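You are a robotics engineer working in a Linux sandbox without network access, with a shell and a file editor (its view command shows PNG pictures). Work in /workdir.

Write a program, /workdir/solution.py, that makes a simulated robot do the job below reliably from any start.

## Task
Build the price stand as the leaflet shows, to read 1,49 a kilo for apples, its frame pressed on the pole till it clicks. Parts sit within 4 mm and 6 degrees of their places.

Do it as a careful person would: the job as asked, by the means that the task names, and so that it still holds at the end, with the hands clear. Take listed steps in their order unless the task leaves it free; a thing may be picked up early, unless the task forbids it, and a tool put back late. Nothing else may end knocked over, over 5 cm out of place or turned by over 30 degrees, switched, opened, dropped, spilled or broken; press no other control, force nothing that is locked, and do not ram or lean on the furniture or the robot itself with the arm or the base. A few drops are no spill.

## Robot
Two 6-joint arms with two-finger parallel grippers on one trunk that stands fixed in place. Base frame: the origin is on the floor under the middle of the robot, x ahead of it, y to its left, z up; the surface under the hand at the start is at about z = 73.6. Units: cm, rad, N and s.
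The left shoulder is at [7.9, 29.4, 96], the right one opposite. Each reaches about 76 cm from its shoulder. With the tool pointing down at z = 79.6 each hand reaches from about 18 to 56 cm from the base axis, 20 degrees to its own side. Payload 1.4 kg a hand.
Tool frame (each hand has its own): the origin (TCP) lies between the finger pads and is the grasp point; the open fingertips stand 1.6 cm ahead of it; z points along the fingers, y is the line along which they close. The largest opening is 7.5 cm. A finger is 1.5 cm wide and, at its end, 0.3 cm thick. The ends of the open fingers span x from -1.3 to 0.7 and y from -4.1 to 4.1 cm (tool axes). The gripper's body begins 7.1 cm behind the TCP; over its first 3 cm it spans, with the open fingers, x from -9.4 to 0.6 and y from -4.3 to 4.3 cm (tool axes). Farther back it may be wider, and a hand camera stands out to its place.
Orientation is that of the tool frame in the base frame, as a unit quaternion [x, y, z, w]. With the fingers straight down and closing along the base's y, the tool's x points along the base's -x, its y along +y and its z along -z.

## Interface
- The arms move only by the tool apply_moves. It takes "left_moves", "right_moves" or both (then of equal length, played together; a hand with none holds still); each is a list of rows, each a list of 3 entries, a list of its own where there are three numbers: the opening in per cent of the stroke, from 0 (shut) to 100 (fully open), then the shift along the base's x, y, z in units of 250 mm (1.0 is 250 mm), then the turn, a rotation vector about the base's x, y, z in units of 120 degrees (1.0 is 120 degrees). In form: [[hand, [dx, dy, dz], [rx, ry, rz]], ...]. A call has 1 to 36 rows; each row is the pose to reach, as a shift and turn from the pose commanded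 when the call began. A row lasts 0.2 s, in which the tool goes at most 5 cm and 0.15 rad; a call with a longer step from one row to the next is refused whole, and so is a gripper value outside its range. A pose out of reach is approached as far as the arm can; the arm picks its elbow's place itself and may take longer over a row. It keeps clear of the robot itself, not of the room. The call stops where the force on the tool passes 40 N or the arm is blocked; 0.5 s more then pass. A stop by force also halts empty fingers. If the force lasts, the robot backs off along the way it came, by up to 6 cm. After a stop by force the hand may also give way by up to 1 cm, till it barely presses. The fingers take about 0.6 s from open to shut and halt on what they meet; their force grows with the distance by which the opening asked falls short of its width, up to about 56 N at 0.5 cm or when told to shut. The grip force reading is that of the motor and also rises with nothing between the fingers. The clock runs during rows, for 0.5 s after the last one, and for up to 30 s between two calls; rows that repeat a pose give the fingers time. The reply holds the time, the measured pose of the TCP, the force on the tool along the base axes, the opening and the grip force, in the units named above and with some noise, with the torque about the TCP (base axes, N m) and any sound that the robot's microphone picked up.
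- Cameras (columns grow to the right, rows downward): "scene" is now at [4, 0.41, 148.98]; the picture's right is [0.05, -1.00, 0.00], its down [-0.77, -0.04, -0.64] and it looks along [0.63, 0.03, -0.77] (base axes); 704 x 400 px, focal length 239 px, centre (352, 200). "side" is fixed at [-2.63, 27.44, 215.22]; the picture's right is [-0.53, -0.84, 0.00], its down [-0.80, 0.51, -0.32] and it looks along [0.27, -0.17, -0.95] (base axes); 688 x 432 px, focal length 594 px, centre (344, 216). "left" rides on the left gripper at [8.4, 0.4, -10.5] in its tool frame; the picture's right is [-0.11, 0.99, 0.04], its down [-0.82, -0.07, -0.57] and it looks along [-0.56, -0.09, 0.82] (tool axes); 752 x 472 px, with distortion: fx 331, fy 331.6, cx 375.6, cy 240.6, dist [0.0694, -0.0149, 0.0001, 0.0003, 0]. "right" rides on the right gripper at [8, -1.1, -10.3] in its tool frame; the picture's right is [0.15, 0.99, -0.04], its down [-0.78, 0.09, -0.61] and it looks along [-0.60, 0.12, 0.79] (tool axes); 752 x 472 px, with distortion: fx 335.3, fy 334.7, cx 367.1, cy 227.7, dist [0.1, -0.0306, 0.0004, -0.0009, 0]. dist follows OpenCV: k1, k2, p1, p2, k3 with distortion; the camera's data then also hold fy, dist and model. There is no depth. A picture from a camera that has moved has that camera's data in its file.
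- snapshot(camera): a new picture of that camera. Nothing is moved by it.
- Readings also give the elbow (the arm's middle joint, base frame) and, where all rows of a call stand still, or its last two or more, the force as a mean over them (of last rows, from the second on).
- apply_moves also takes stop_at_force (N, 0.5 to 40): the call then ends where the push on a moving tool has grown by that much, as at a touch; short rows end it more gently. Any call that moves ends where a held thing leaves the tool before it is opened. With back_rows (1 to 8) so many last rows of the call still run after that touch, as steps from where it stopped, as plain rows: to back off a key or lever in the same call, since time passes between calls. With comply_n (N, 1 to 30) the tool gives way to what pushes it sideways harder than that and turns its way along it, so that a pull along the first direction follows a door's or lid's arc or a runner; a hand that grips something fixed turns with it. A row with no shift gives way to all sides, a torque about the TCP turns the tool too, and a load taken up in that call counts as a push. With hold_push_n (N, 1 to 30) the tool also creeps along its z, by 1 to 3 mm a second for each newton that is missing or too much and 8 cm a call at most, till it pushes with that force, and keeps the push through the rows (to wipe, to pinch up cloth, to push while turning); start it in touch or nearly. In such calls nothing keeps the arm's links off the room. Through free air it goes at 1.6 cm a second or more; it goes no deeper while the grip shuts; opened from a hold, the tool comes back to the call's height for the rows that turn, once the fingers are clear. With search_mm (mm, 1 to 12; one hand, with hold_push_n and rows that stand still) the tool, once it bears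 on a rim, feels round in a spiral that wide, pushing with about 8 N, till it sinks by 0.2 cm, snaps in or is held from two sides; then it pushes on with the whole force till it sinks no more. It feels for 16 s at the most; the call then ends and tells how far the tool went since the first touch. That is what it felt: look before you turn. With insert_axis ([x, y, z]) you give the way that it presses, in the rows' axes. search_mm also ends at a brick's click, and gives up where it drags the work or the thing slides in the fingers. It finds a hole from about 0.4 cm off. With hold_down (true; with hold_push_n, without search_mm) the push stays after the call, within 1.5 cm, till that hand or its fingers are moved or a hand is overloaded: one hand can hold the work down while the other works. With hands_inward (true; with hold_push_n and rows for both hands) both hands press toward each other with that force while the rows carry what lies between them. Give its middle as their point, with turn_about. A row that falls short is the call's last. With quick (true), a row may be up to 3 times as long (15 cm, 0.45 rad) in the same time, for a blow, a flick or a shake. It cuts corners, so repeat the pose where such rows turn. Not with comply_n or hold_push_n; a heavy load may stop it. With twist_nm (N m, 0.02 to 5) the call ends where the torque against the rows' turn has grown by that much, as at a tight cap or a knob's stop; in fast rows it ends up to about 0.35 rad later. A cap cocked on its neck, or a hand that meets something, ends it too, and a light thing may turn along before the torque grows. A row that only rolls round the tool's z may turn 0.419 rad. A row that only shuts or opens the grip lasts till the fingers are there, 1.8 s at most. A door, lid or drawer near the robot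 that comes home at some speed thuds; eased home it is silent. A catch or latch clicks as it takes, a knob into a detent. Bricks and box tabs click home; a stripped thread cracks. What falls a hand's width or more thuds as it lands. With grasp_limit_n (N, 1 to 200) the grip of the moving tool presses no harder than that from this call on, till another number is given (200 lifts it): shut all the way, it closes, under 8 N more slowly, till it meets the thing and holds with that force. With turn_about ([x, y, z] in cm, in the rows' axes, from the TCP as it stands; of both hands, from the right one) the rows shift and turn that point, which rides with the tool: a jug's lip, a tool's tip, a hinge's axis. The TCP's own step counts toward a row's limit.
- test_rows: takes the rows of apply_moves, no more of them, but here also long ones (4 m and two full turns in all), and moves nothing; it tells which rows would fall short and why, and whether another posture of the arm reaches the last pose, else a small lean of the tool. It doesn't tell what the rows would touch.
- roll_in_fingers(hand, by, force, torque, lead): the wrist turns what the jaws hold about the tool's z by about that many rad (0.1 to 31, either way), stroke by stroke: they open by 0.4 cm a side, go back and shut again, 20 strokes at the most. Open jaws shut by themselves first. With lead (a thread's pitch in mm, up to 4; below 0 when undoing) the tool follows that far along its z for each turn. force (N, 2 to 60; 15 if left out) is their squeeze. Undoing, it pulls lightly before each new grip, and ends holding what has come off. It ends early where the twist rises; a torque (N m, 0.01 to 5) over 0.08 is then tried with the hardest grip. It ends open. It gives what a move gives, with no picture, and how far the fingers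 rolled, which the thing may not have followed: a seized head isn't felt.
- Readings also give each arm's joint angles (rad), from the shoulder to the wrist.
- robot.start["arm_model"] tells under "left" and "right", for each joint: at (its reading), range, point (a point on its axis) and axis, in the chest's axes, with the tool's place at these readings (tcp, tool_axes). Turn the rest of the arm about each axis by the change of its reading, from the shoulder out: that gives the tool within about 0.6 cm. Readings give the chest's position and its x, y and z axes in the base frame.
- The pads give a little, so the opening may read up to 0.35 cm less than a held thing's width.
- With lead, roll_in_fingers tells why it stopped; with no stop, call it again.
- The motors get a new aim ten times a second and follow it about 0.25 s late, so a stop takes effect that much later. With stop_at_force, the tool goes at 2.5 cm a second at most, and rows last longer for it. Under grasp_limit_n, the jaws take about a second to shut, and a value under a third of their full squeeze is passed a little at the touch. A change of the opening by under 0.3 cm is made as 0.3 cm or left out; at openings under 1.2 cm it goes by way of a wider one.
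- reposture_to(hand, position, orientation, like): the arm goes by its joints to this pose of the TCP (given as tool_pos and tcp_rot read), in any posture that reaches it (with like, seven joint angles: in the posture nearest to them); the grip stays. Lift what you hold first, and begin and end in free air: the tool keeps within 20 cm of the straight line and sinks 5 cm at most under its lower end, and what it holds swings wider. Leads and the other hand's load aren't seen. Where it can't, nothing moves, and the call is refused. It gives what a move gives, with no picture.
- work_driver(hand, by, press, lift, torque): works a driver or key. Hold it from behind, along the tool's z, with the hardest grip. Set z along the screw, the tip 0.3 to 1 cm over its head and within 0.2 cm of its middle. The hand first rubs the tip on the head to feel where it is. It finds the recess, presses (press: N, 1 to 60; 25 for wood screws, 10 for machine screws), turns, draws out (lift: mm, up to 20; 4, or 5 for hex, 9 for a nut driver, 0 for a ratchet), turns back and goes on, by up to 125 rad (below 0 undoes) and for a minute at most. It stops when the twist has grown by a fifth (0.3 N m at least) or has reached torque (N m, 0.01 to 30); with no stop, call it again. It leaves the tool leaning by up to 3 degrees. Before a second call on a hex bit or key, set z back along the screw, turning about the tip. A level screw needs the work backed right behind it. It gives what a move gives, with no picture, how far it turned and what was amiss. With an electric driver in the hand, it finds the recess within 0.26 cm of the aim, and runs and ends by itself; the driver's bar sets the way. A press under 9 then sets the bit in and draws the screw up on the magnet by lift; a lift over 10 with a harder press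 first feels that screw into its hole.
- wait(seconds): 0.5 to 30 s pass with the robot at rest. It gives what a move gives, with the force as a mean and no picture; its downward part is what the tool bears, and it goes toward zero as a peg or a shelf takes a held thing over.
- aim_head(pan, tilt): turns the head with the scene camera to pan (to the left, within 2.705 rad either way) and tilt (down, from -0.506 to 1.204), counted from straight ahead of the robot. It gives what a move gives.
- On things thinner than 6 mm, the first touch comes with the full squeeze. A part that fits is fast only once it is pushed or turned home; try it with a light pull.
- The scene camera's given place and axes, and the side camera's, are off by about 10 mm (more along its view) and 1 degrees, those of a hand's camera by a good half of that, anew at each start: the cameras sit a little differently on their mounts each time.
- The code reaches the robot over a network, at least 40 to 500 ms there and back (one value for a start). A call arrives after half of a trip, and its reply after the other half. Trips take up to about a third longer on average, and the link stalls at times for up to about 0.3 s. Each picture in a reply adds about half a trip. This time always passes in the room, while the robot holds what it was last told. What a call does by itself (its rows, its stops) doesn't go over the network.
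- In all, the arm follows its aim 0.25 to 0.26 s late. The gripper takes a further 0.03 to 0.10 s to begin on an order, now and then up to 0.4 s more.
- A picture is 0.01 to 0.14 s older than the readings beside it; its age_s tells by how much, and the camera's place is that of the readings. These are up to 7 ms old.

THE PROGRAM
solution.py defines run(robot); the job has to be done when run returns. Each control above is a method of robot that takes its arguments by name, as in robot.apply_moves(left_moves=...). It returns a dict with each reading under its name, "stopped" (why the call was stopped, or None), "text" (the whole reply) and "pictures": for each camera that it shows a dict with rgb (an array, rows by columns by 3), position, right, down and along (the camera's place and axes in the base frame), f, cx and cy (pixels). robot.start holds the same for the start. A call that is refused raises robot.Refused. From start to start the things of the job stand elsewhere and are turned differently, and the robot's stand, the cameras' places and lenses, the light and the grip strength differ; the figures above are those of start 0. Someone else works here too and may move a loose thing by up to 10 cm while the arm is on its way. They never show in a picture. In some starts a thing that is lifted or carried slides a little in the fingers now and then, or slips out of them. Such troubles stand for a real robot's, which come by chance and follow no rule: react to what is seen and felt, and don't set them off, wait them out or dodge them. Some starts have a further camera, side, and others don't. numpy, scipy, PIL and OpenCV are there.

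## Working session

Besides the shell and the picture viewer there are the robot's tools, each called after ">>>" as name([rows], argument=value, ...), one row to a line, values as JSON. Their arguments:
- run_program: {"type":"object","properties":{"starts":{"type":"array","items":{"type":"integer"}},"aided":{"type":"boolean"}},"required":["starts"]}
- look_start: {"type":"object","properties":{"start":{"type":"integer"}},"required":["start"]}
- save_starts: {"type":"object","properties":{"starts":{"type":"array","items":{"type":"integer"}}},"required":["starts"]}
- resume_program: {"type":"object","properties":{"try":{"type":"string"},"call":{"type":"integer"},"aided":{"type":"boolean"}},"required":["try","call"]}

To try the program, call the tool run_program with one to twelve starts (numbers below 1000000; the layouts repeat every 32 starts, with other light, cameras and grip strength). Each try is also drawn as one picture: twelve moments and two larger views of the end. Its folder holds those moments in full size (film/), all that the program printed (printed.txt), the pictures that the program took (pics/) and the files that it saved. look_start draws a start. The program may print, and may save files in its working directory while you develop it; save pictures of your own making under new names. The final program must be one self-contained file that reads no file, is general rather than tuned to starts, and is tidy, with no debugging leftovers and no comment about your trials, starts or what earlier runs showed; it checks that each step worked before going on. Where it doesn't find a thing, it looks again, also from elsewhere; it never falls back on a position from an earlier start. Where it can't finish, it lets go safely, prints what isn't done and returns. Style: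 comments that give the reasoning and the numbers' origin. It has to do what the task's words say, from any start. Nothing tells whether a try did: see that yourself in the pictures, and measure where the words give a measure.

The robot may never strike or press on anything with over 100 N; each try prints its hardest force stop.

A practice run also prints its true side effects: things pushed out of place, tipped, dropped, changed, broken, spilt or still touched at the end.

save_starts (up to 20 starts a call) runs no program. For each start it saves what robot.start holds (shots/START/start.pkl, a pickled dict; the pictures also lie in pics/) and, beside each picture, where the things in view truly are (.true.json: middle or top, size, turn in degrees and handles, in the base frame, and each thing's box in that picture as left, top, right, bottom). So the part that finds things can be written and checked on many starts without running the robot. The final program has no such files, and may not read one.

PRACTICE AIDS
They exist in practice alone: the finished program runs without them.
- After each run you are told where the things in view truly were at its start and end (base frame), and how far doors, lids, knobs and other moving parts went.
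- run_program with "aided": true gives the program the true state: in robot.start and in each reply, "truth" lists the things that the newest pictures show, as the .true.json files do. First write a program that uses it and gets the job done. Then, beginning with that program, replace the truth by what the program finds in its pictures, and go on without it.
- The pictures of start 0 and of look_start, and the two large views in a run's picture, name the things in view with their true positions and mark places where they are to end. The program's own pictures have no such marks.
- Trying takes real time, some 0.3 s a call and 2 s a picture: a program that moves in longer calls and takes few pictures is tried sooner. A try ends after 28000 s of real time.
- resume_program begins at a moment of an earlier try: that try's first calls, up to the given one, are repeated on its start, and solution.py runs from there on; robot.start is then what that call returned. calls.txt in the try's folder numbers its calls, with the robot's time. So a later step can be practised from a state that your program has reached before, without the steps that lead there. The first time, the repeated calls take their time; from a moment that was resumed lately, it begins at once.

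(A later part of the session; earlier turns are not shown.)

```bash
cd /workdir && wc -l src/*.py && cat src/b_arm.py
```

```text
   115 src/a_geom.py
   325 src/b_arm.py
   378 src/c_vision.py
   261 src/d_world.py
   285 src/e_rig.py
   362 src/f_survey.py
   306 src/g_hands.py
   307 src/h_job.py
  2339 total
# ------------------------------------------------------------------ the arms
# Link lengths and joint ranges are those of robot.start["arm_model"], counted
# from the upright arm: base turn, shoulder, elbow, wrist pitch, yaw and roll.

SHOULDER = {"left": vec(6, 30, 96), "right": vec(6, -30, 96)}
UPPER, FORE, CRANK = 26.4, np.hypot(6, 24.5), np.arctan2(6, 24.5)
WRIST, TCP = 7.4, vec(4.4, 0, 16.63)
LOWEST = vec(-2.0, -1.536, CRANK + 0.2, -1.536, -1.536, -2.059)
HIGHEST = vec(2.0, 2.059, 3.054, 1.536, 1.536, 2.059)
STROKE = 7.5
DOWN, QUARTERS = ry(np.pi), rz(np.arange(4) * np.pi / 2)
# Each joint is a spring with dry friction: it rests about LAG short of its aim,
# and cannot step less than STICK. SPRING is its stiffness in N cm per rad.
LAG = vec(0.01, 0.031, 0.021, 0.025, 0.021, 0.016)
STICK = 0.004
SPRING = vec(8000, 8000, 8000, 1000, 1000, 1000)
# The readings are the motors'. By the cameras, a link trails its motor by FLEX of
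# the motor's own lag, and by PLAY where gravity doesn't take the backlash up.
FLEX, PLAY = 0.07, vec(0.0025, 0, 0, 0.001, 0.0015, 0.0015)
# What the readings may be off by, at the tool; measured against the cameras.
READING = vec(0.6, 0.6, 0.6, 0.04, 0.04, 0.04)
# Most of that stems from fixed offsets, about this large, of the six joints, the
# tool and the arm's foot. SCATTER is the rest, which changes with the posture.
OFFSETS = np.r_[0.01, 0.01, 0.01, 0.02, 0.02, 0.02, READING / 4, 0.4, 0.4, 0.4]
SCATTER = vec(0.3, 0.3, 0.3, 0.008, 0.008, 0.008)


class Trouble(Exception):
    """A step did not work; the text tells why."""


def links(side, q):
    """Poses of upper arm, forearm, wrist link and tool."""
    a, b, c, d, e, f = np.moveaxis(q, -1, 0)
    upper = shift(*SHOULDER[side]) @ rz(a) @ shift(2, 0, 0) @ ry(b)
    fore = upper @ shift(0, 0, UPPER) @ ry(c)
    wrist = fore @ shift(-6, 0, 24.5) @ ry(d)
    return upper, fore, wrist, wrist @ shift(0, 0, WRIST) @ rx(e) @ rz(f) @ shift(*TCP)


def forward(side, q):
    return links(side, q)[3]


def inverse(side, M, offsets=0):
    """Joint angles for a tool pose, and their slack: how far they stay from the
    joints' ends and from the stretched arm, in cm of the tool's way."""
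    x, y, z = np.moveaxis(M[..., :3, 3] - M[..., :3, :3] @ TCP - SHOULDER[side], -1, 0)
    a = np.arctan2(y, x)
    N = rz(-a) @ M
    pitch = np.arctan2(N[..., 0, 2], N[..., 2, 2]) % (2 * np.pi)
    out, up = np.hypot(x, y) - 2 - WRIST * np.sin(pitch), z - WRIST * np.cos(pitch)
    bend = np.arccos(np.clip((out ** 2 + up ** 2 - UPPER ** 2 - FORE ** 2) / (2 * UPPER * FORE), -1, 1))
    b = np.arctan2(out, up) - np.arctan2(FORE * np.sin(bend), UPPER + FORE * np.cos(bend))
    q = np.stack([a, b, bend + CRANK, pitch - b - bend - CRANK, -np.arcsin(np.clip(N[..., 1, 2], -1, 1)),
                  np.arctan2(N[..., 1, 0], N[..., 1, 1])], axis=-1) - offsets
    room = 20 * (np.minimum(q - LOWEST, HIGHEST - q) - LAG)
    room[..., 2] = np.minimum(UPPER + FORE - 0.3 - np.hypot(out, up), 20 * (HIGHEST[2] - q[..., 2]))
    return q, room.min(-1)


def friction(q):
    """The shoulder's friction grows with the arm's leverage on it."""
    return vec(1, 0.65 + 0.63 * max(np.sin(q[1]), -0.2), 1, 1, 1, 1)


def finger_corners(width):
    """One finger as two convex pieces, measured in the hand camera's pictures:
    x, thickness behind the pad and z in the tool's axes."""
    waist = [[0.76, 0, -1.4], [0.76, 0.62, -1.4], [-2.9, 0, -1.4], [-2.9, 0.4, -1.4]]
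    tip = [[x, y, 1.57] for x in (-0.55, 0.55) for y in (0, 0.28)] + [[-1.8, 0, 0.15], [-1.8, 0.3, 0.15]]
    root = [[0.92, 2.1, -5.1], [0.8, 2.4, -7], [0.8, 0, -7], [-6.6, 0, -7], [-6.6, 1.5, -7]]
    return [np.array(piece + waist) + [0, width / 2, 0] for piece in (tip, root)]


# Balls (x, y, z, radius) that cover the links, sized from the head camera's
# pictures with up to 1 cm to spare. A finger's y counts from its pad.
LINK_BALLS = [[[0, 0, 13, 5], [0, 0, 20, 5.5]],
              [[-2, 0, 0, 7.5], [-6, 0, 7, 5.5], [-6, 0, 13, 5], [-6, 0, 19, 5]],
              [[0, 0, 0, 5.5], [0, 0, WRIST, 5], [-4.3, 0, WRIST, 5.2]]]
BODY_BALLS = [[-4.4, 0, -13, 4.5]] + [[x, y, -9.6, 3.2] for x in (-1.8, -7) for y in (-2, 2)]
FINGER_BALLS = [[0.3, 0.1, 1.35, 0.27], [-0.35, 0.1, 1.35, 0.27], [0.3, 0.15, 0.5, 0.35], [-1.1, 0.1, 0.5, 0.35],
                [0.3, 0.25, -0.6, 0.4], [-0.9, 0.2, -0.6, 0.4], [-2, 0.2, -0.6, 0.4],
                [0.3, 0.45, -2, 0.55], [-1.2, 0.4, -2, 0.55], [-2.7, 0.4, -2, 0.55], [-4, 0.5, -2, 0.55],
                [0, 0.8, -3.6, 0.85], [-1.7, 0.7, -3.6, 0.85], [-3.5, 0.6, -3.6, 0.85], [-5.5, 0.8, -3.6, 0.85],
                [-0.4, 1.3, -5.7, 1.3], [-2.8, 1.2, -5.7, 1.3], [-5, 1.1, -5.7, 1.3], [-7.5, 1.1, -5.7, 1.2],
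                [-0.8, 1.2, -8, 1.7], [-4.2, 1.2, -8, 1.7], [-7.5, 1.2, -8, 1.7]]


def placed(M, balls):
    balls = np.asarray(balls, float)
    centres = apply(M, balls[:, :3])
    return np.concatenate([centres, np.broadcast_to(balls[:, 3:], centres.shape[:-1] + (1,))], axis=-1)


class Arm:
    """One arm: what it was told, where it reads to be and where it truly is."""

    def __init__(self, robot, side):
        self.robot, self.side = robot, side
        self.aim, self.opening = self.motors(robot.start), STROKE
        self.read(robot.start)
        self.lag = np.array([-LAG, LAG])    # for moving down and up; learned as it goes
        self.mount = self.given_mount = inv(forward(side, self.q)) @ camera_pose(robot.start["pictures"][side])
        self.forget()
        self.held, self.in_hand = None, None    # a part's name, and its pose in the tool's axes
        self.grasp = None                   # the tool's planned pose in that part's axes
        self.firm = None                    # the opening at which it was gripped
        self.load = 0                       # that part's weight, N
        self.setbacks = 0                   # the troubles since it was gripped
        self.view = None                    # its camera's last picture
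        self.other = None                   # the other arm
        self.heard = ""                     # the sounds during its moves since the last grasp

    def forget(self):
        """Takes the readings for true again."""
        self.foot, self.offsets = np.eye(4), np.zeros(6)
        self.error = self.usual = np.eye(4)     # the tool's own offset, in this posture and on the whole
        self.checked = None                     # the read pose at which the true one was last seen
        self.sightings = []                     # joint angles, and what they told of the offsets

    def snapshot(self):
        self.view = View(self.robot.snapshot(camera=self.side)["pictures"][self.side])
        return self.view

    def motors(self, reply):
        R = Rotation.from_quat(reply[self.side + "_tcp_rot"]).as_matrix()
        return inverse(self.side, pose(R, reply[self.side + "_tool_pos"]))[0]

    def read(self, reply):
        lead = self.aim - self.motors(reply)
        self.q = self.aim - (1 + FLEX) * lead - PLAY * np.clip(1.5 * lead / LAG, -1, 1)
        self.width = reply[self.side + "_width"]

    def true(self, q):
        return self.foot @ forward(self.side, q + self.offsets) @ self.error

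    @property
    def tool(self):
        return self.true(self.q)

    @property
    def camera(self):
        return self.tool @ self.mount

    @property
    def doubt(self):
        """How much of the readings' error may be new since it was last seen."""
        if self.checked is None:
            return 2.0      # at first the things' places are as unsure
        distance, angle = apart(self.checked, forward(self.side, self.q))
        return min(0.2 + distance / 25 + angle / 0.8, 1.0)

    def seen_at(self, camera, checked):
        """Notes where pictures put the hand's camera. If that was checked against
        other things, the fixed offsets are fitted anew to all postures so far."""
        tool, read = camera @ inv(self.mount), forward(self.side, self.q)
        if checked:
            joints = twist(inv(read) @ forward(self.side, self.q + 1e-4 * np.eye(6))).T / 1e-4
            rows = np.c_[np.c_[joints, np.eye(6), adjoint(inv(read))[:, :3]] * OFFSETS, twist(inv(read) @ tool)]
            self.sightings = [s for s in self.sightings if norm(s[0] - self.q) > 0.3] + [(self.q, rows / SCATTER[:, None])]
            rows = np.vstack([rows for _, rows in self.sightings] + [np.eye(15, 16)])
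            fitted = OFFSETS * np.linalg.lstsq(rows[:, :-1], rows[:, -1], rcond=None)[0]
            self.offsets, self.usual, self.foot, self.checked = fitted[:6], untwist(fitted[6:12]), shift(*fitted[12:]), read
        self.error = inv(self.foot @ forward(self.side, self.q + self.offsets)) @ tool

    def squared(self):
        """The held part's pose in the tool, put flat between the pads."""
        off = inv(self.in_hand @ self.grasp)
        return inv(self.grasp @ shift(off[0, 3], 0, off[2, 3]) @ ry(np.arctan2(off[0, 2], off[2, 2])))

    def joints(self, tool):
        return inverse(self.side, inv(self.foot) @ tool @ inv(self.error), self.offsets)

    def hand(self, tool, width, load=()):
        """The hand's balls at a tool pose, with those of a load in the tool's axes."""
        lens = apply(self.mount, [0, 0, -0.8])
        parts = [placed(tool, [*BODY_BALLS, [*lens, 2.6], [*(lens + [0, 0, -10]) / 2, 1.5], *load])]
        parts += [placed(tool @ shift(0, s * width / 2, 0), np.array(FINGER_BALLS) * [1, s, 1, 1]) for s in (1, -1)]
        return np.concatenate(parts, axis=-2)

    def balls(self, q, width, load=()):
        """Nine balls for the links, seven for the hand's body, then the rest."""
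        *arm, tool = (self.foot @ M for M in links(self.side, q + self.offsets))
        parts = [placed(M, balls) for M, balls in zip(arm, LINK_BALLS)]
        return np.concatenate(parts + [self.hand(tool @ self.error, width, load)], axis=-2)

    def send(self, aims):
        """Plays joint aims as rows, split where they would be too long."""
        aims = np.clip(aims, LOWEST + 0.003, HIGHEST - 0.003)
        while len(aims):
            rows = [self.aim]
            for aim in aims:
                distance, angle = apart(forward(self.side, rows[-1]), forward(self.side, aim))
                rows += list(np.linspace(rows[-1], aim, int(max(distance / 4.2, angle / 0.13)) + 2)[1:])
            start, goals = forward(self.side, self.aim), forward(self.side, np.array(rows[1:37]))
            shifts, turns = (goals - start)[:, :3, 3] / 25, twist(goals @ inv(start))[:, 3:] / rad(120)
            moves = [[100 * self.opening / STROKE, s.tolist(), t.tolist()] for s, t in zip(shifts, turns)]
            reply = self.robot.apply_moves(**{self.side + "_moves": moves})
            self.aim, aims = rows[:37][-1], rows[37:]
            self.heard += str(reply.get("heard", ""))
            self.read(reply)
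            if reply["stopped"] or "out of reach" in reply["text"] or reply[self.side + "_joint angles"][3] < CRANK:
                short = reply["stopped"] or np.abs(self.aim - self.q).max() > 0.2
                self.reset(reply)
                self.other.reset(reply)
                if short:
                    raise Trouble(f"the {self.side} arm was stopped ({reply['stopped'] or 'out of reach'})")

    def reset(self, reply):
        """A stop, or a row that falls short, changes the poses from which both
        arms' rows count. So the present pose is commanded outright. An elbow that
        is stretched past straight only comes back while the hand swings down, so
        then the arm is raised first."""
        flipped, q = reply[self.side + "_joint angles"][3] < CRANK, self.motors(reply)
        for change in (vec(0, -0.2, 0, 0.2, 0, 0), vec(0, -0.2, 0.3, -0.1, 0, 0)) if flipped else [0]:
            self.aim = np.clip(q + change, LOWEST + 0.01, HIGHEST - 0.01)
            M = forward(self.side, self.aim)
            with contextlib.suppress(self.robot.Refused):
                reply = self.robot.reposture_to(hand=self.side, position=M[:3, 3].tolist(),
                                                orientation=Rotation.from_matrix(M[:3, :3]).as_quat().tolist(),
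                                                like=self.robot.start[self.side + "_joint angles"])
        self.read(reply)

    def bend(self, q, force):
        """How far the aims must lead for the tool to push upward with that force."""
        levers = (forward(self.side, q + 1e-4 * np.eye(6)) - forward(self.side, q))[:, 2, 3] / 1e-4
        return (1 + FLEX) * force * levers / SPRING

    def skid(self):
        """Which way the held part's lower end slides for each cm that the arm is
        sent on after that has touched down, since the wrist gives most."""
        way = ((self.true(self.q + self.bend(self.q, 0.1)) - self.tool) @ self.in_hand)[:3, 3]
        return way / way[2] - UP

    def follow(self, path, free=True):
        """Takes the joints along a path. Each aim leads by its joint's lag, and a
        joint with next to nothing to do is left stuck. A move through free air
        shows the lags anew."""
        aims, at, way = [], self.q.copy(), np.zeros(6, int)
        lag = self.lag * friction(at)
        lead = np.clip(self.aim - at - self.bend(at, self.load), *(0.7 * lag + 0.3 * lag[::-1]))
        for q in path:
            moves = np.abs(q - at) > 0.75 * STICK
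            rising = (q > at).astype(int)
            extra = 0.2 * (2 * rising - 1) * np.abs(self.bend(q, self.load))    # a load adds friction
            lead = np.where(moves, self.lag[rising, range(6)] * friction(q) + extra, lead)
            if not aims:    # take up the slack first, so that all joints start together
                aims.append(at + 0.8 * lead + self.bend(at, self.load))
            at, way = np.where(moves, q, at), np.where(moves, 2 * rising - 1, way)
            aims.append(at + lead + self.bend(q, self.load))
        self.send(aims + aims[-1:])
        if free and apart(forward(self.side, self.q), forward(self.side, at))[0] > 3:
            raise Trouble(f"the {self.side} arm didn't get where it was sent")
        if free and self.load < 3:
            for j in np.flatnonzero(way):
                self.lag[int(way[j] > 0), j] += 0.25 * np.clip(at[j] - self.q[j], -0.015, 0.015)
            self.lag = np.clip(self.lag, [-1.7 * LAG, 0.4 * LAG], [-0.4 * LAG, 1.7 * LAG])

    def press(self, force):
        """Pushes straight down with that force and lets up again."""
        bend, lag = self.bend(self.q, -force), self.lag * friction(self.q)
        lead = np.where(np.abs(bend) > STICK, lag[(bend > 0).astype(int), range(6)], lag.mean(0))
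        self.send([self.q + lead + share * bend for share in (0, 0.25, 0.5, 0.75, 1, 1, 1, 1, 0.5)]
                  + [self.q + lag.mean(0)] * 2)

    def travel(self, corners):
        """Goes straight in joint space from corner to corner, easing in and out."""
        path = []
        for a, b in zip([self.q] + corners, corners):
            poses = forward(self.side, np.linspace(a, b, 9))
            distance, angle = apart(poses[:-1], poses[1:])
            n = int(np.maximum(distance / 2.5, angle / 0.09).sum()) + 2
            path += [a + (b - a) * (1 - np.cos(np.pi * k / n)) / 2 for k in range(1, n + 1)]
        self.follow(path)
        if self.doubt > 0.9:
            self.error = self.usual

    def trace(self, corners, step, free=False):
        """Moves the true tool along straight lines from pose to pose. It pauses at
        each, since the trailing joints would cut the corner."""
        path, slack = self.joints(np.array([M for a, b in zip([self.tool] + corners, corners)
                                            for M in [*straight(a, b, step), b, b, b]][:-3]))
        if slack[-1] < -0.8:
            raise Trouble(f"the {self.side} hand can't reach that far")
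        self.follow(path, free)

    def line(self, *corners, step=1.0):
        """Straight moves through free air."""
        self.trace(list(corners), step, free=True)

    def settle(self, tool, tolerance, at=np.eye(4)):
        """Brings the tool within a tolerance: three lengths and three angles, of
        the pose `at` that rides on it. Stuck joints stay put exactly, so each try
        moves only the set of joints that promises the least miss, counting 2 mrad
        of scatter for every joint that moves."""
        for _ in range(5):
            back = inv(self.tool @ at)
            miss = twist(back @ tool @ at) / tolerance
            if norm(miss) < 1:
                return
            J = (twist(back @ self.true(self.q + 1e-4 * np.eye(6)) @ at) / tolerance).T / 1e-4
            options = [(miss @ miss, np.zeros(6))]
            for chosen in map(np.array, itertools.product((False, True), repeat=6)):
                step = np.zeros(6)
                step[chosen] = np.linalg.lstsq(J[:, chosen], miss, rcond=None)[0]
                inside = (self.q + step > LOWEST + LAG) & (self.q + step < HIGHEST - LAG)
                if np.all((np.abs(step) > STICK)[chosen]) and np.all(inside[chosen]):
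                    options.append((np.sum((J @ step - miss) ** 2) + np.sum((0.002 * J[:, chosen]) ** 2), step))
            step = min(options, key=lambda option: option[0])[1]
            if not step.any():
                return
            self.follow([self.q + step])

    def grip(self, opening):
        self.opening = float(np.clip(opening, 0, STROKE))
        self.follow([self.q])
        self.send([self.aim])       # the fingers may begin late; a row that is theirs alone waits for them


def camera_pose(picture):
    U, _, V = np.linalg.svd(np.stack([picture[k] for k in ("right", "down", "along")], axis=1))
    return pose(U @ V, picture["position"])
```

```bash
cd /workdir && cat dev/x_9.py; cat dev/build.sh; cat dev/harness.py; cat dev/quiet.py; cat dev/sum.sh; cat dev/tr.sh; cat dev/lg.sh
```

```text
def run(robot):
    g=load(Job,robot,states('051_start510')[49][1]);a=g.left
    q=a.motors(robot.start)
    def rep(aim,**k):
        M=forward('left',aim)
        try: r=robot.reposture_to(hand='left',position=M[:3,3].tolist(),orientation=Rotation.from_matrix(M[:3,:3]).as_quat().tolist(),**k)
        except robot.Refused as e: print('refused',e);return 0
        print(aim,r['left_joint angles'],r['left_tool_pos'],r['t']);return r['left_joint angles'][3]>0.35
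    s=q.copy();s[1]-=0.1;s[2]=CRANK
    rep(s)
    if rep(s+[0,0,0.25,0,0,0]): return
    if rep(s+[0,-0.7,1.2,-0.3,0,0]): return
    if rep(vec(-0.6,0.2,1.6,1.2,0,0),like=[0.6,0.2,0,1.6,1.2,1.57,0]): return
#!/bin/bash
# build.sh [harness]: solution.py = sources (+ a development harness)
cd /workdir; cat src/*.py $@ > solution.py; python3 -m py_compile solution.py && wc -l solution.py
import json,re,pickle,os,time,glob,traceback
np.set_printoptions(precision=2,suppress=True,linewidth=200)
exec(open('/workdir/dev/bundle.py').read())
exec(open('/workdir/dev/truthworld.py').read())
class Proxy:
    def __init__(s,r,n=0): s.r=r;s.n=n;s.start=r.start;s.Refused=r.Refused;s.truth={t['name']:t for t in r.start.get('truth',[])};s.verbose=False
    def __getattr__(s,k):
        f=getattr(s.r,k)
        def call(**kw):
            s.n+=1
            try: rep=s.rep=f(**kw)
            except s.Refused as e: print(f'   [{s.n}] {k}: NOTE refused',e);s.n-=1;raise
            for t in rep.get('truth') or []: s.truth[t['name']]=t
            t=rep.get('text','')
            odd=[l for l in t.split('\n') if l and not re.match(r"(left|right)(_\w+|_mean force|_joint angles| joints allow a turn about the tool's z of):|chest |head pan|t:|truth|taken|stops so far",l)]
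            if rep.get('stopped') or odd: print(f'   [{s.n}] {k}: NOTE',odd)
            for side in ('left','right'):
                if rep.get(side+'_joint angles',[1]*7)[3]<0.3: print(f'   [{s.n}] {k}: NOTE elbow',side,rep[side+'_joint angles'][3])
            return rep
        return call
def deg(x): return np.r_[x[:3],np.degrees(x[3:])]
_look=Rig.look
def look(self,arms,names,focus=(),**kw):
    before={n:self.place(n) for n in names};e0={a.side:a.tool for a in arms};d=[round(float(a.doubt),2) for a in arms];t=time.time();self.last=None
    with open('looks.pkl','ab') as fh: pickle.dump((self.robot.n,dumps(self),[a.side for a in arms],names,focus,kw),fh)
    try: r=_look(self,arms,names,focus,**kw)
    finally:
        f=self.last
        if f is not None:
            print(f' look[{self.robot.n}] {"+".join(a.side[0] for a in arms)} doubt{d} {time.time()-t:.1f}s S{self.shares}',' '.join(f'{n.split()[-1]}:'+'/'.join(f'{f.quality(n,v)[0]:.2f}' for v in f.views) for n in names),
              *[f'd{a.side[0]}{deg(twist(inv(e0[a.side])@a.tool))}' for a in arms],*[f'd_{n}{deg(twist(inv(before[n])@self.place(n)))}' for n in focus])
            for v in f.views: cv2.imwrite(f'k{self.robot.n:03d}{v[0]}.jpg',draw(f,v,2,True)[...,::-1],[1,88])
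    return r
Rig.look=look
import sys,types
_m=sys.modules['sol']=types.ModuleType('sol')
for _k,_v in list(globals().items()):
    if isinstance(_v,type) and _v.__module__==__name__: _v.__module__='sol';setattr(_m,_k,_v)
def dumps(g):
    r,last,sh=g.robot,getattr(g,'last',None),g.world.shapes;g.robot=g.left.robot=g.right.robot=g.last=g.world.shapes=None
    vs=[a.view for a in g.arms];g.left.view=g.right.view=None
    b=pickle.dumps((r.n,g.__dict__));g.left.view,g.right.view=vs;g.robot=g.left.robot=g.right.robot=r;g.last=last;g.world.shapes=sh
    return b
def save(g,tag):
    open(f'state_{tag}.pkl','wb').write(dumps(g));print(f'== checkpoint {tag} at call {g.robot.n}')
def load(cls,robot,path):
    n,d=pickle.loads(open(path,'rb').read() if isinstance(path,str) else path);g=cls.__new__(cls);g.__dict__=d
    g.robot=g.left.robot=g.right.robot=Proxy(robot,n);g.world.shapes=World(g.world.scale,0).shapes
    g.left.other,g.right.other=g.right,g.left
    for a in g.arms:
        for k,v in dict(sightings=[],foot=np.eye(4),usual=np.eye(4),offsets=np.zeros(6)).items(): a.__dict__.setdefault(k,v)
    for k,(p,s,seat) in g.world.rests.items():
        for S in (ON_TABLE,ENTERED,SEATED,LYING,STANDING):
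            if tuple(s)==S: g.world.rests[k]=(p,S,seat)
    return g
def resume(robot,run,n):
    "state as it was before the look that began after call n"
    fh=open(glob.glob(f'/workdir/runs/{run}*')[0]+'/looks.pkl','rb')
    while True:
        r=pickle.load(fh)
        if r[0]==n: break
    g=load(Job,robot,r[1]);return g,[getattr(g,s) for s in r[2]],r[3],r[4]
_follow=Arm.follow
def follow(self,path,*a):
    q0=self.q.copy();lag=self.lag.copy();r=_follow(self,path,*a)
    with open('moves.pkl','ab') as fh: pickle.dump((self.robot.n,self.side,q0,np.array(path),self.q.copy(),self.aim.copy(),lag,self.held),fh)
    d=deg(twist(inv(forward(self.side,path[-1]))@forward(self.side,self.q)))
    print(f'   mv[{self.robot.n}] {self.side[0]} {sys._getframe(1).f_code.co_name} {apart(forward(self.side,q0),forward(self.side,path[-1]))[0]:.1f} miss',(forward(self.side,self.q)-forward(self.side,path[-1]))[:3,3],'q',np.round(1000*(self.q-path[-1])).astype(int),'F',self.robot.rep[self.side+'_ft_force'],*(['w%.2f'%self.width] if len(path)==1 else []))
    return r
Arm.follow=follow
def states(run):
    fh=open(glob.glob(f'/workdir/runs/{run}*')[0]+'/looks.pkl','rb');out={}
    while True:
        try: r=pickle.load(fh)
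        except EOFError: return out
        out[r[0]]=r
class Nobody:
    Refused=Exception;start={}
def offline(run,n=None):
    S=states(run);g=load(Job,Nobody(),S[max(k for k in S if n is None or k<=n)][1])
    for a in g.arms: a.__dict__.setdefault('load',0)
    return g

def moves(run):
    fh=open(glob.glob(f'/workdir/runs/{run}*')[0]+'/moves.pkl','rb');out=[]
    while True:
        try: out.append(pickle.load(fh))
        except EOFError: return out

def checkpoint(robot,pattern):
    for path in glob.glob(f'/workdir/runs/{pattern}'):
        g=load(Job,robot,path)
        if all(np.abs(a.motors(robot.start)-a.q).max()<0.012 for a in g.arms):
            print(path)
            for a in g.arms: a.reset(robot.start)
            return g

def note(self,*a):
    if a[0]=="mark": return save(self,a[1].split()[-1])
    if len(a)==4 and np.shape(a[1])==(4,4): print('    cand',a[0],a[1][:3,3],'yaw %.0f up %.2f col %.2f edge %.2f'%(np.degrees(yaw_of(a[1])),a[1][2,2],a[2],a[3]))
    else: print(*[deg(x) if np.shape(x)==(6,) else np.round(x,2) if not isinstance(x,str) else x for x in a])
    if a[0]=='=====': save(self,'before_'+a[1].split()[-1]);print('time %.0f'%(time.time()-T0))
T0=time.time()
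Survey.note=note
_seek=Survey.seek
def seek(self,views,v,name,*a):
    t=time.time();r=_seek(self,views,v,name,*a);print(f' seek[{self.robot.n}]',name,v,r,'%.1fs'%(time.time()-t),self.world.rests.get(name,[0])[0])
    if name in('tile 6',) or len(views)==1 and (v!='scene' or 'tile one' in self.world.poses):
        f=self.scene([n for n in self.world.poses if not self.holder(n)],views);f.match(2)
        for k in views: cv2.imwrite(f'k{self.robot.n:03d}s{k[0]}.jpg',draw(f,k,2,True)[...,::-1],[1,88])
    return r
Survey.seek=seek
_figure=Survey.figure
def figure(self,views,v,name):
    r=_figure(self,views,v,name);print(' figure',name,v,r);return r
Survey.figure=figure
def run(robot):
    g=Job(Proxy(robot));g.build();save(g,'end');print('time %.0f'%(time.time()-T0),'calls',g.robot.n)
_run=run
def run(robot):
    out=sys.stdout
    with open('log.txt','w',buffering=1) as sys.stdout:
        try: _run(robot)
        except BaseException: traceback.print_exc(file=sys.stdout);print('CRASH',traceback.format_exc()[-300:],file=out)
    sys.stdout=out
#!/bin/bash
cd /workdir; date
for d in runs/$1*; do echo -n "${d#runs/}: "; grep -E "^(=====|height|try|station|Trouble|\w+Error|Not done)|NOTE|calls" $d/log.txt | sed -E 's/^try 2 \[.* -[12]\.[0-9]* *\]$//; s/^height -?0(\.[01][0-9]*)?$//; s/^try 12$//; s/.*NOTE \[.heard: snap.\]//; s/apply_moves: NOTE//; s/===== (tile )?(..).*/|\2/; s/Trouble with the [a-z ]*:/!/; s/ +/ /g' | grep -v '^$' | grep -v "\['stops so far: [0-9]*'\]" | cut -c1-130 | tr '\n' ' '; echo; done
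#!/bin/bash
# tr.sh run : each trouble with the last call number before it
for d in /workdir/runs/$1*; do echo "${d##*/}"; awk '{if(match($0,/(look|mv|seek| )\[[0-9]+\]/)){s=substr($0,RSTART,RLENGTH);gsub(/[^0-9]/,"",s);n=s+0} if($0~/^Trouble/){sub(/Trouble with the /,""); print "  ",n,substr($0,1,70)}}' $d/log.txt; done
#!/bin/bash
# lg.sh run from to : compact log between calls
awk -v a=$2 -v b=$3 '{if(match($0,/(look|mv|seek| )\[[0-9]+\]/)){s=substr($0,RSTART,RLENGTH);gsub(/[^0-9]/,"",s);n=s+0} if(n>=a&&n<=b)print}' /workdir/runs/$1*/log.txt | grep -v "^time\|checkpoint\|${NOC:- cand }" | sed -E 's/ q \[[^]]*\]//; s/([0-9]\.[0-9])[0-9]([] ])/\1\2/g; s/ +/ /g; s/\[ /[/g; s/ \]/]/g; s/ doubt\[[^]]*\] [0-9.]+s//' | cut -c1-${4:-230}
```

```bash
cd /workdir && ls runs | tail -20; for r in 060 061 062 063 064; do echo $r; cat runs/$r*/printed.txt | cut -c1-250 | head -8; done; grep -n "def reset" -A14 dev/src_051/b_arm.py
```

```text
051_start497
051_start499
051_start500
051_start503
051_start505
051_start510
051_start511
052_start503
053_start503
054_start503
055_start503
056_start510
057_start510
058_start510
059_start510
060_start510
061_start510
062_start510
063_start510
064_start510
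060
[-1.27  1.38  0.4   0.32 -0.42 -0.32]
0.55 [ 31.19 -32.89  89.07] [1.27 1.05 0.   0.95 0.1  1.99 0.32] [1.274, 1.496, 0.0, 0.047, 0.618, 1.991, 0.325] [31.63, -34.92, 88.29] 160.8 t: 160.8
left_tool_pos: [31.63, -34.92, 88.29]
left_tcp_rot: [0.306, 0.812, -0.202, 0.454]
left_ft_force: [1.6, -3.7, 0.6]
left_moment: [-0.03, -0.05,
0.8 [ 30.37 -30.2   89.9 ] [1.27 0.9  0.   1.2  0.   1.99 0.32] [1.274, 1.496, 0.0, 0.047, 0.621, 1.991, 0.326] [31.62, -34.85, 88.23] 161.7 t: 161.7
left_tool_pos: [31.62, -34.85, 88.23]
061
[0.1, 0.1] [1.271, 1.45, 0.0, 0.237, 0.433, 1.991, 0.321] [32.22, -35.99, 86.59] 161.6 []
[0.1, 0.1] [1.271, 1.447, 0.0, 0.243, 0.433, 1.991, 0.321] [32.21, -35.95, 86.61] 162.6 ['left hand out of reach, approached as far as the arm can: row 2 (row 2: the arm is stretched; short by 0.3 cm and 0.0 rad)']
[0.1, 0.1] [1.271, 1.449, 0.0, 0.241, 0.435, 1.991, 0.321] [32.21, -35.95, 86.62] 163.6 []
[0.2, 0.2] [1.271, 1.449, 0.0, 0.241, 0.435, 1.991, 0.321] [32.21, -35.95, 86.62] 164.4 ['left hand out of reach, approached as far as the arm can: row 1 (row 1: the arm is stretched; short by 0.3 cm and 0.0 rad)']
[0.3, 0.3] [1.271, 1.449, 0.0, 0.241, 0.435, 1.991, 0.321] [32.21, -35.95, 86.62] 165.4 ['left hand out of reach, approached as far as the arm can: row 2 (row 2: the arm is stretched; short by 0.3 cm and 0.0 rad)']
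[-0.3, -0.3] [1.271, 1.485, 0.0, 0.012, 0.541, 1.991, 0.321] [32.31, -36.28, 91.9] 166.4 []
[-0.3, -0.3] [1.271, 1.485, 0.0, 0.012, 0.55, 1.991, 0.321] [32.29, -36.16, 91.71] 167.4 []
[-0.3, -0.3] [1.271, 1.485, 0.0, 0.012, 0.55, 1.991, 0.321] [32.29, -36.16, 91.71] 168.2 ['left hand out of reach, approached as far as the arm can: row 1 (row 1: joint 3 at its end (1 is at the shoulder); short by 0.6 cm and 0.0 rad)']
062
[1.272, 1.534, 0.0, 0.086, 0.485, 1.991, 0.321]
   [50] reposture_to: NOTE elbow left 0.038
   [51] reposture_to: NOTE elbow left 0.04
[1.274, 1.473, 0.0, 0.04, 0.651, 1.991, 0.323] [31.6, -34.59, 89.59] [-0.    0.11 -0.28  0.24 -0.   -0.  ]
   [52] reposture_to: NOTE elbow left 0.04
[1.274, 1.473, 0.0, 0.04, 0.649, 1.991, 0.323] [31.6, -34.59, 89.59] [ 0. -0.  0. -0. -0.  0.]
   [53] apply_moves: NOTE elbow left 0.04
   [54] reposture_to: NOTE elbow left 0.038
063
[(-3, 0, 0), (-6, 0, 0.3), (-6, 0, 0.3), (-6, 0, 0.3), (-3, 0, -1), (-3, 0, -1)] [1.271, 1.443, 0.0, 0.037, 0.59, 1.991, 0.321] [32.06, -35.6, 92.77] 161.0 ['left hand out of reach, approached as far as the arm can: row 5 (row 5: joint 3 at its end (
[(0, 0, -1), (0, 0, -1)] [1.271, 1.443, 0.0, 0.037, 0.593, 1.991, 0.321] [32.05, -35.54, 92.7] 161.8 ['left hand out of reach, approached as far as the arm can: row 1 (row 1: joint 3 at its end (1 is at the shoulder); short by 1.0 cm and 0.0 rad)']
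[(0, 0, 3), (0, 0, 3)] [1.271, 1.452, 0.0, 0.117, 0.588, 1.991, 0.321] [31.87, -34.92, 88.89] 162.6 ['left hand out of reach, approached as far as the arm can: row 1 (row 1: the arm is stretched; short by 2.6 cm and 0.0 rad)']
[(-1, 0, -0.3), (-1, 0, -0.3)] [1.271, 1.438, 0.0, 0.037, 0.611, 1.99, 0.321] [31.99, -35.3, 92.72] 163.6 []
[(-3, 0, 0.6), (-3, 0, 0.6), (0, 0, -1), (0, 0, -1)] [1.271, 1.428, 0.0, 0.12, 0.628, 1.99, 0.321] [31.73, -34.43, 89.7] 164.4 ['left hand out of reach, approached as far as the arm can: row 1 (row 1: the arm is stretched; short by 1.7 cm and 0.0 rad
[(0, 0, 3), (0, 0, 3)] [1.271, 1.428, 0.0, 0.12, 0.628, 1.99, 0.321] [31.72, -34.43, 89.72] 165.2 ['left hand out of reach, approached as far as the arm can: row 1 (row 1: the arm is stretched; short by 2.9 cm and 0.0 rad)']
[(-1, 0, -0.3), (-1, 0, -0.3)] [1.269, 1.412, 0.0, 0.037, 0.654, 1.99, 0.321] [31.86, -34.74, 93.73] 166.2 []
[(-3, 0, 0.6), (-3, 0, 0.6), (0, 0, -1), (0, 0, -1)] [1.269, 1.388, 0.0, 0.115, 0.67, 1.99, 0.319] [31.65, -34.0, 91.9] 167.0 ['left hand out of reach, approached as far as the arm can: row 1 (row 1: the arm is stretched; short by 1.9 cm and 0.0 rad)
064
[-1.27  1.28  0.24  0.32 -0.42 -0.32] [1.271, 1.314, 0.0, 0.211, 0.36, 1.995, 0.321] [32.73, -37.57, 98.69] 160.4
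[-1.27  1.28  0.49  0.32 -0.42 -0.32] [1.272, 1.262, 0.0, 0.508, 0.314, 1.993, 0.323] [32.05, -35.72, 90.15] 161.3
209:    def reset(self, reply):
210-        """A stop, or a row that falls short, changes the poses from which both
211-        arms' rows count. So the present pose is commanded outright."""
212-        self.aim = np.clip(self.motors(reply), LOWEST + 0.01, HIGHEST - 0.01)
213-        M = forward(self.side, self.aim)
214-        with contextlib.suppress(self.robot.Refused):
215-            reply = self.robot.reposture_to(hand=self.side, position=M[:3, 3].tolist(), like=reply[self.side + "_joint angles"],
216-                                            orientation=Rotation.from_matrix(M[:3, :3]).as_quat().tolist())
217-        self.read(reply)
218-
219-    def bend(self, q, force):
220-        """How far the aims must lead for the tool to push upward with that force."""
221-        levers = (forward(self.side, q + 1e-4 * np.eye(6)) - forward(self.side, q))[:, 2, 3] / 1e-4
222-        return (1 + FLEX) * force * levers / SPRING
223-
```

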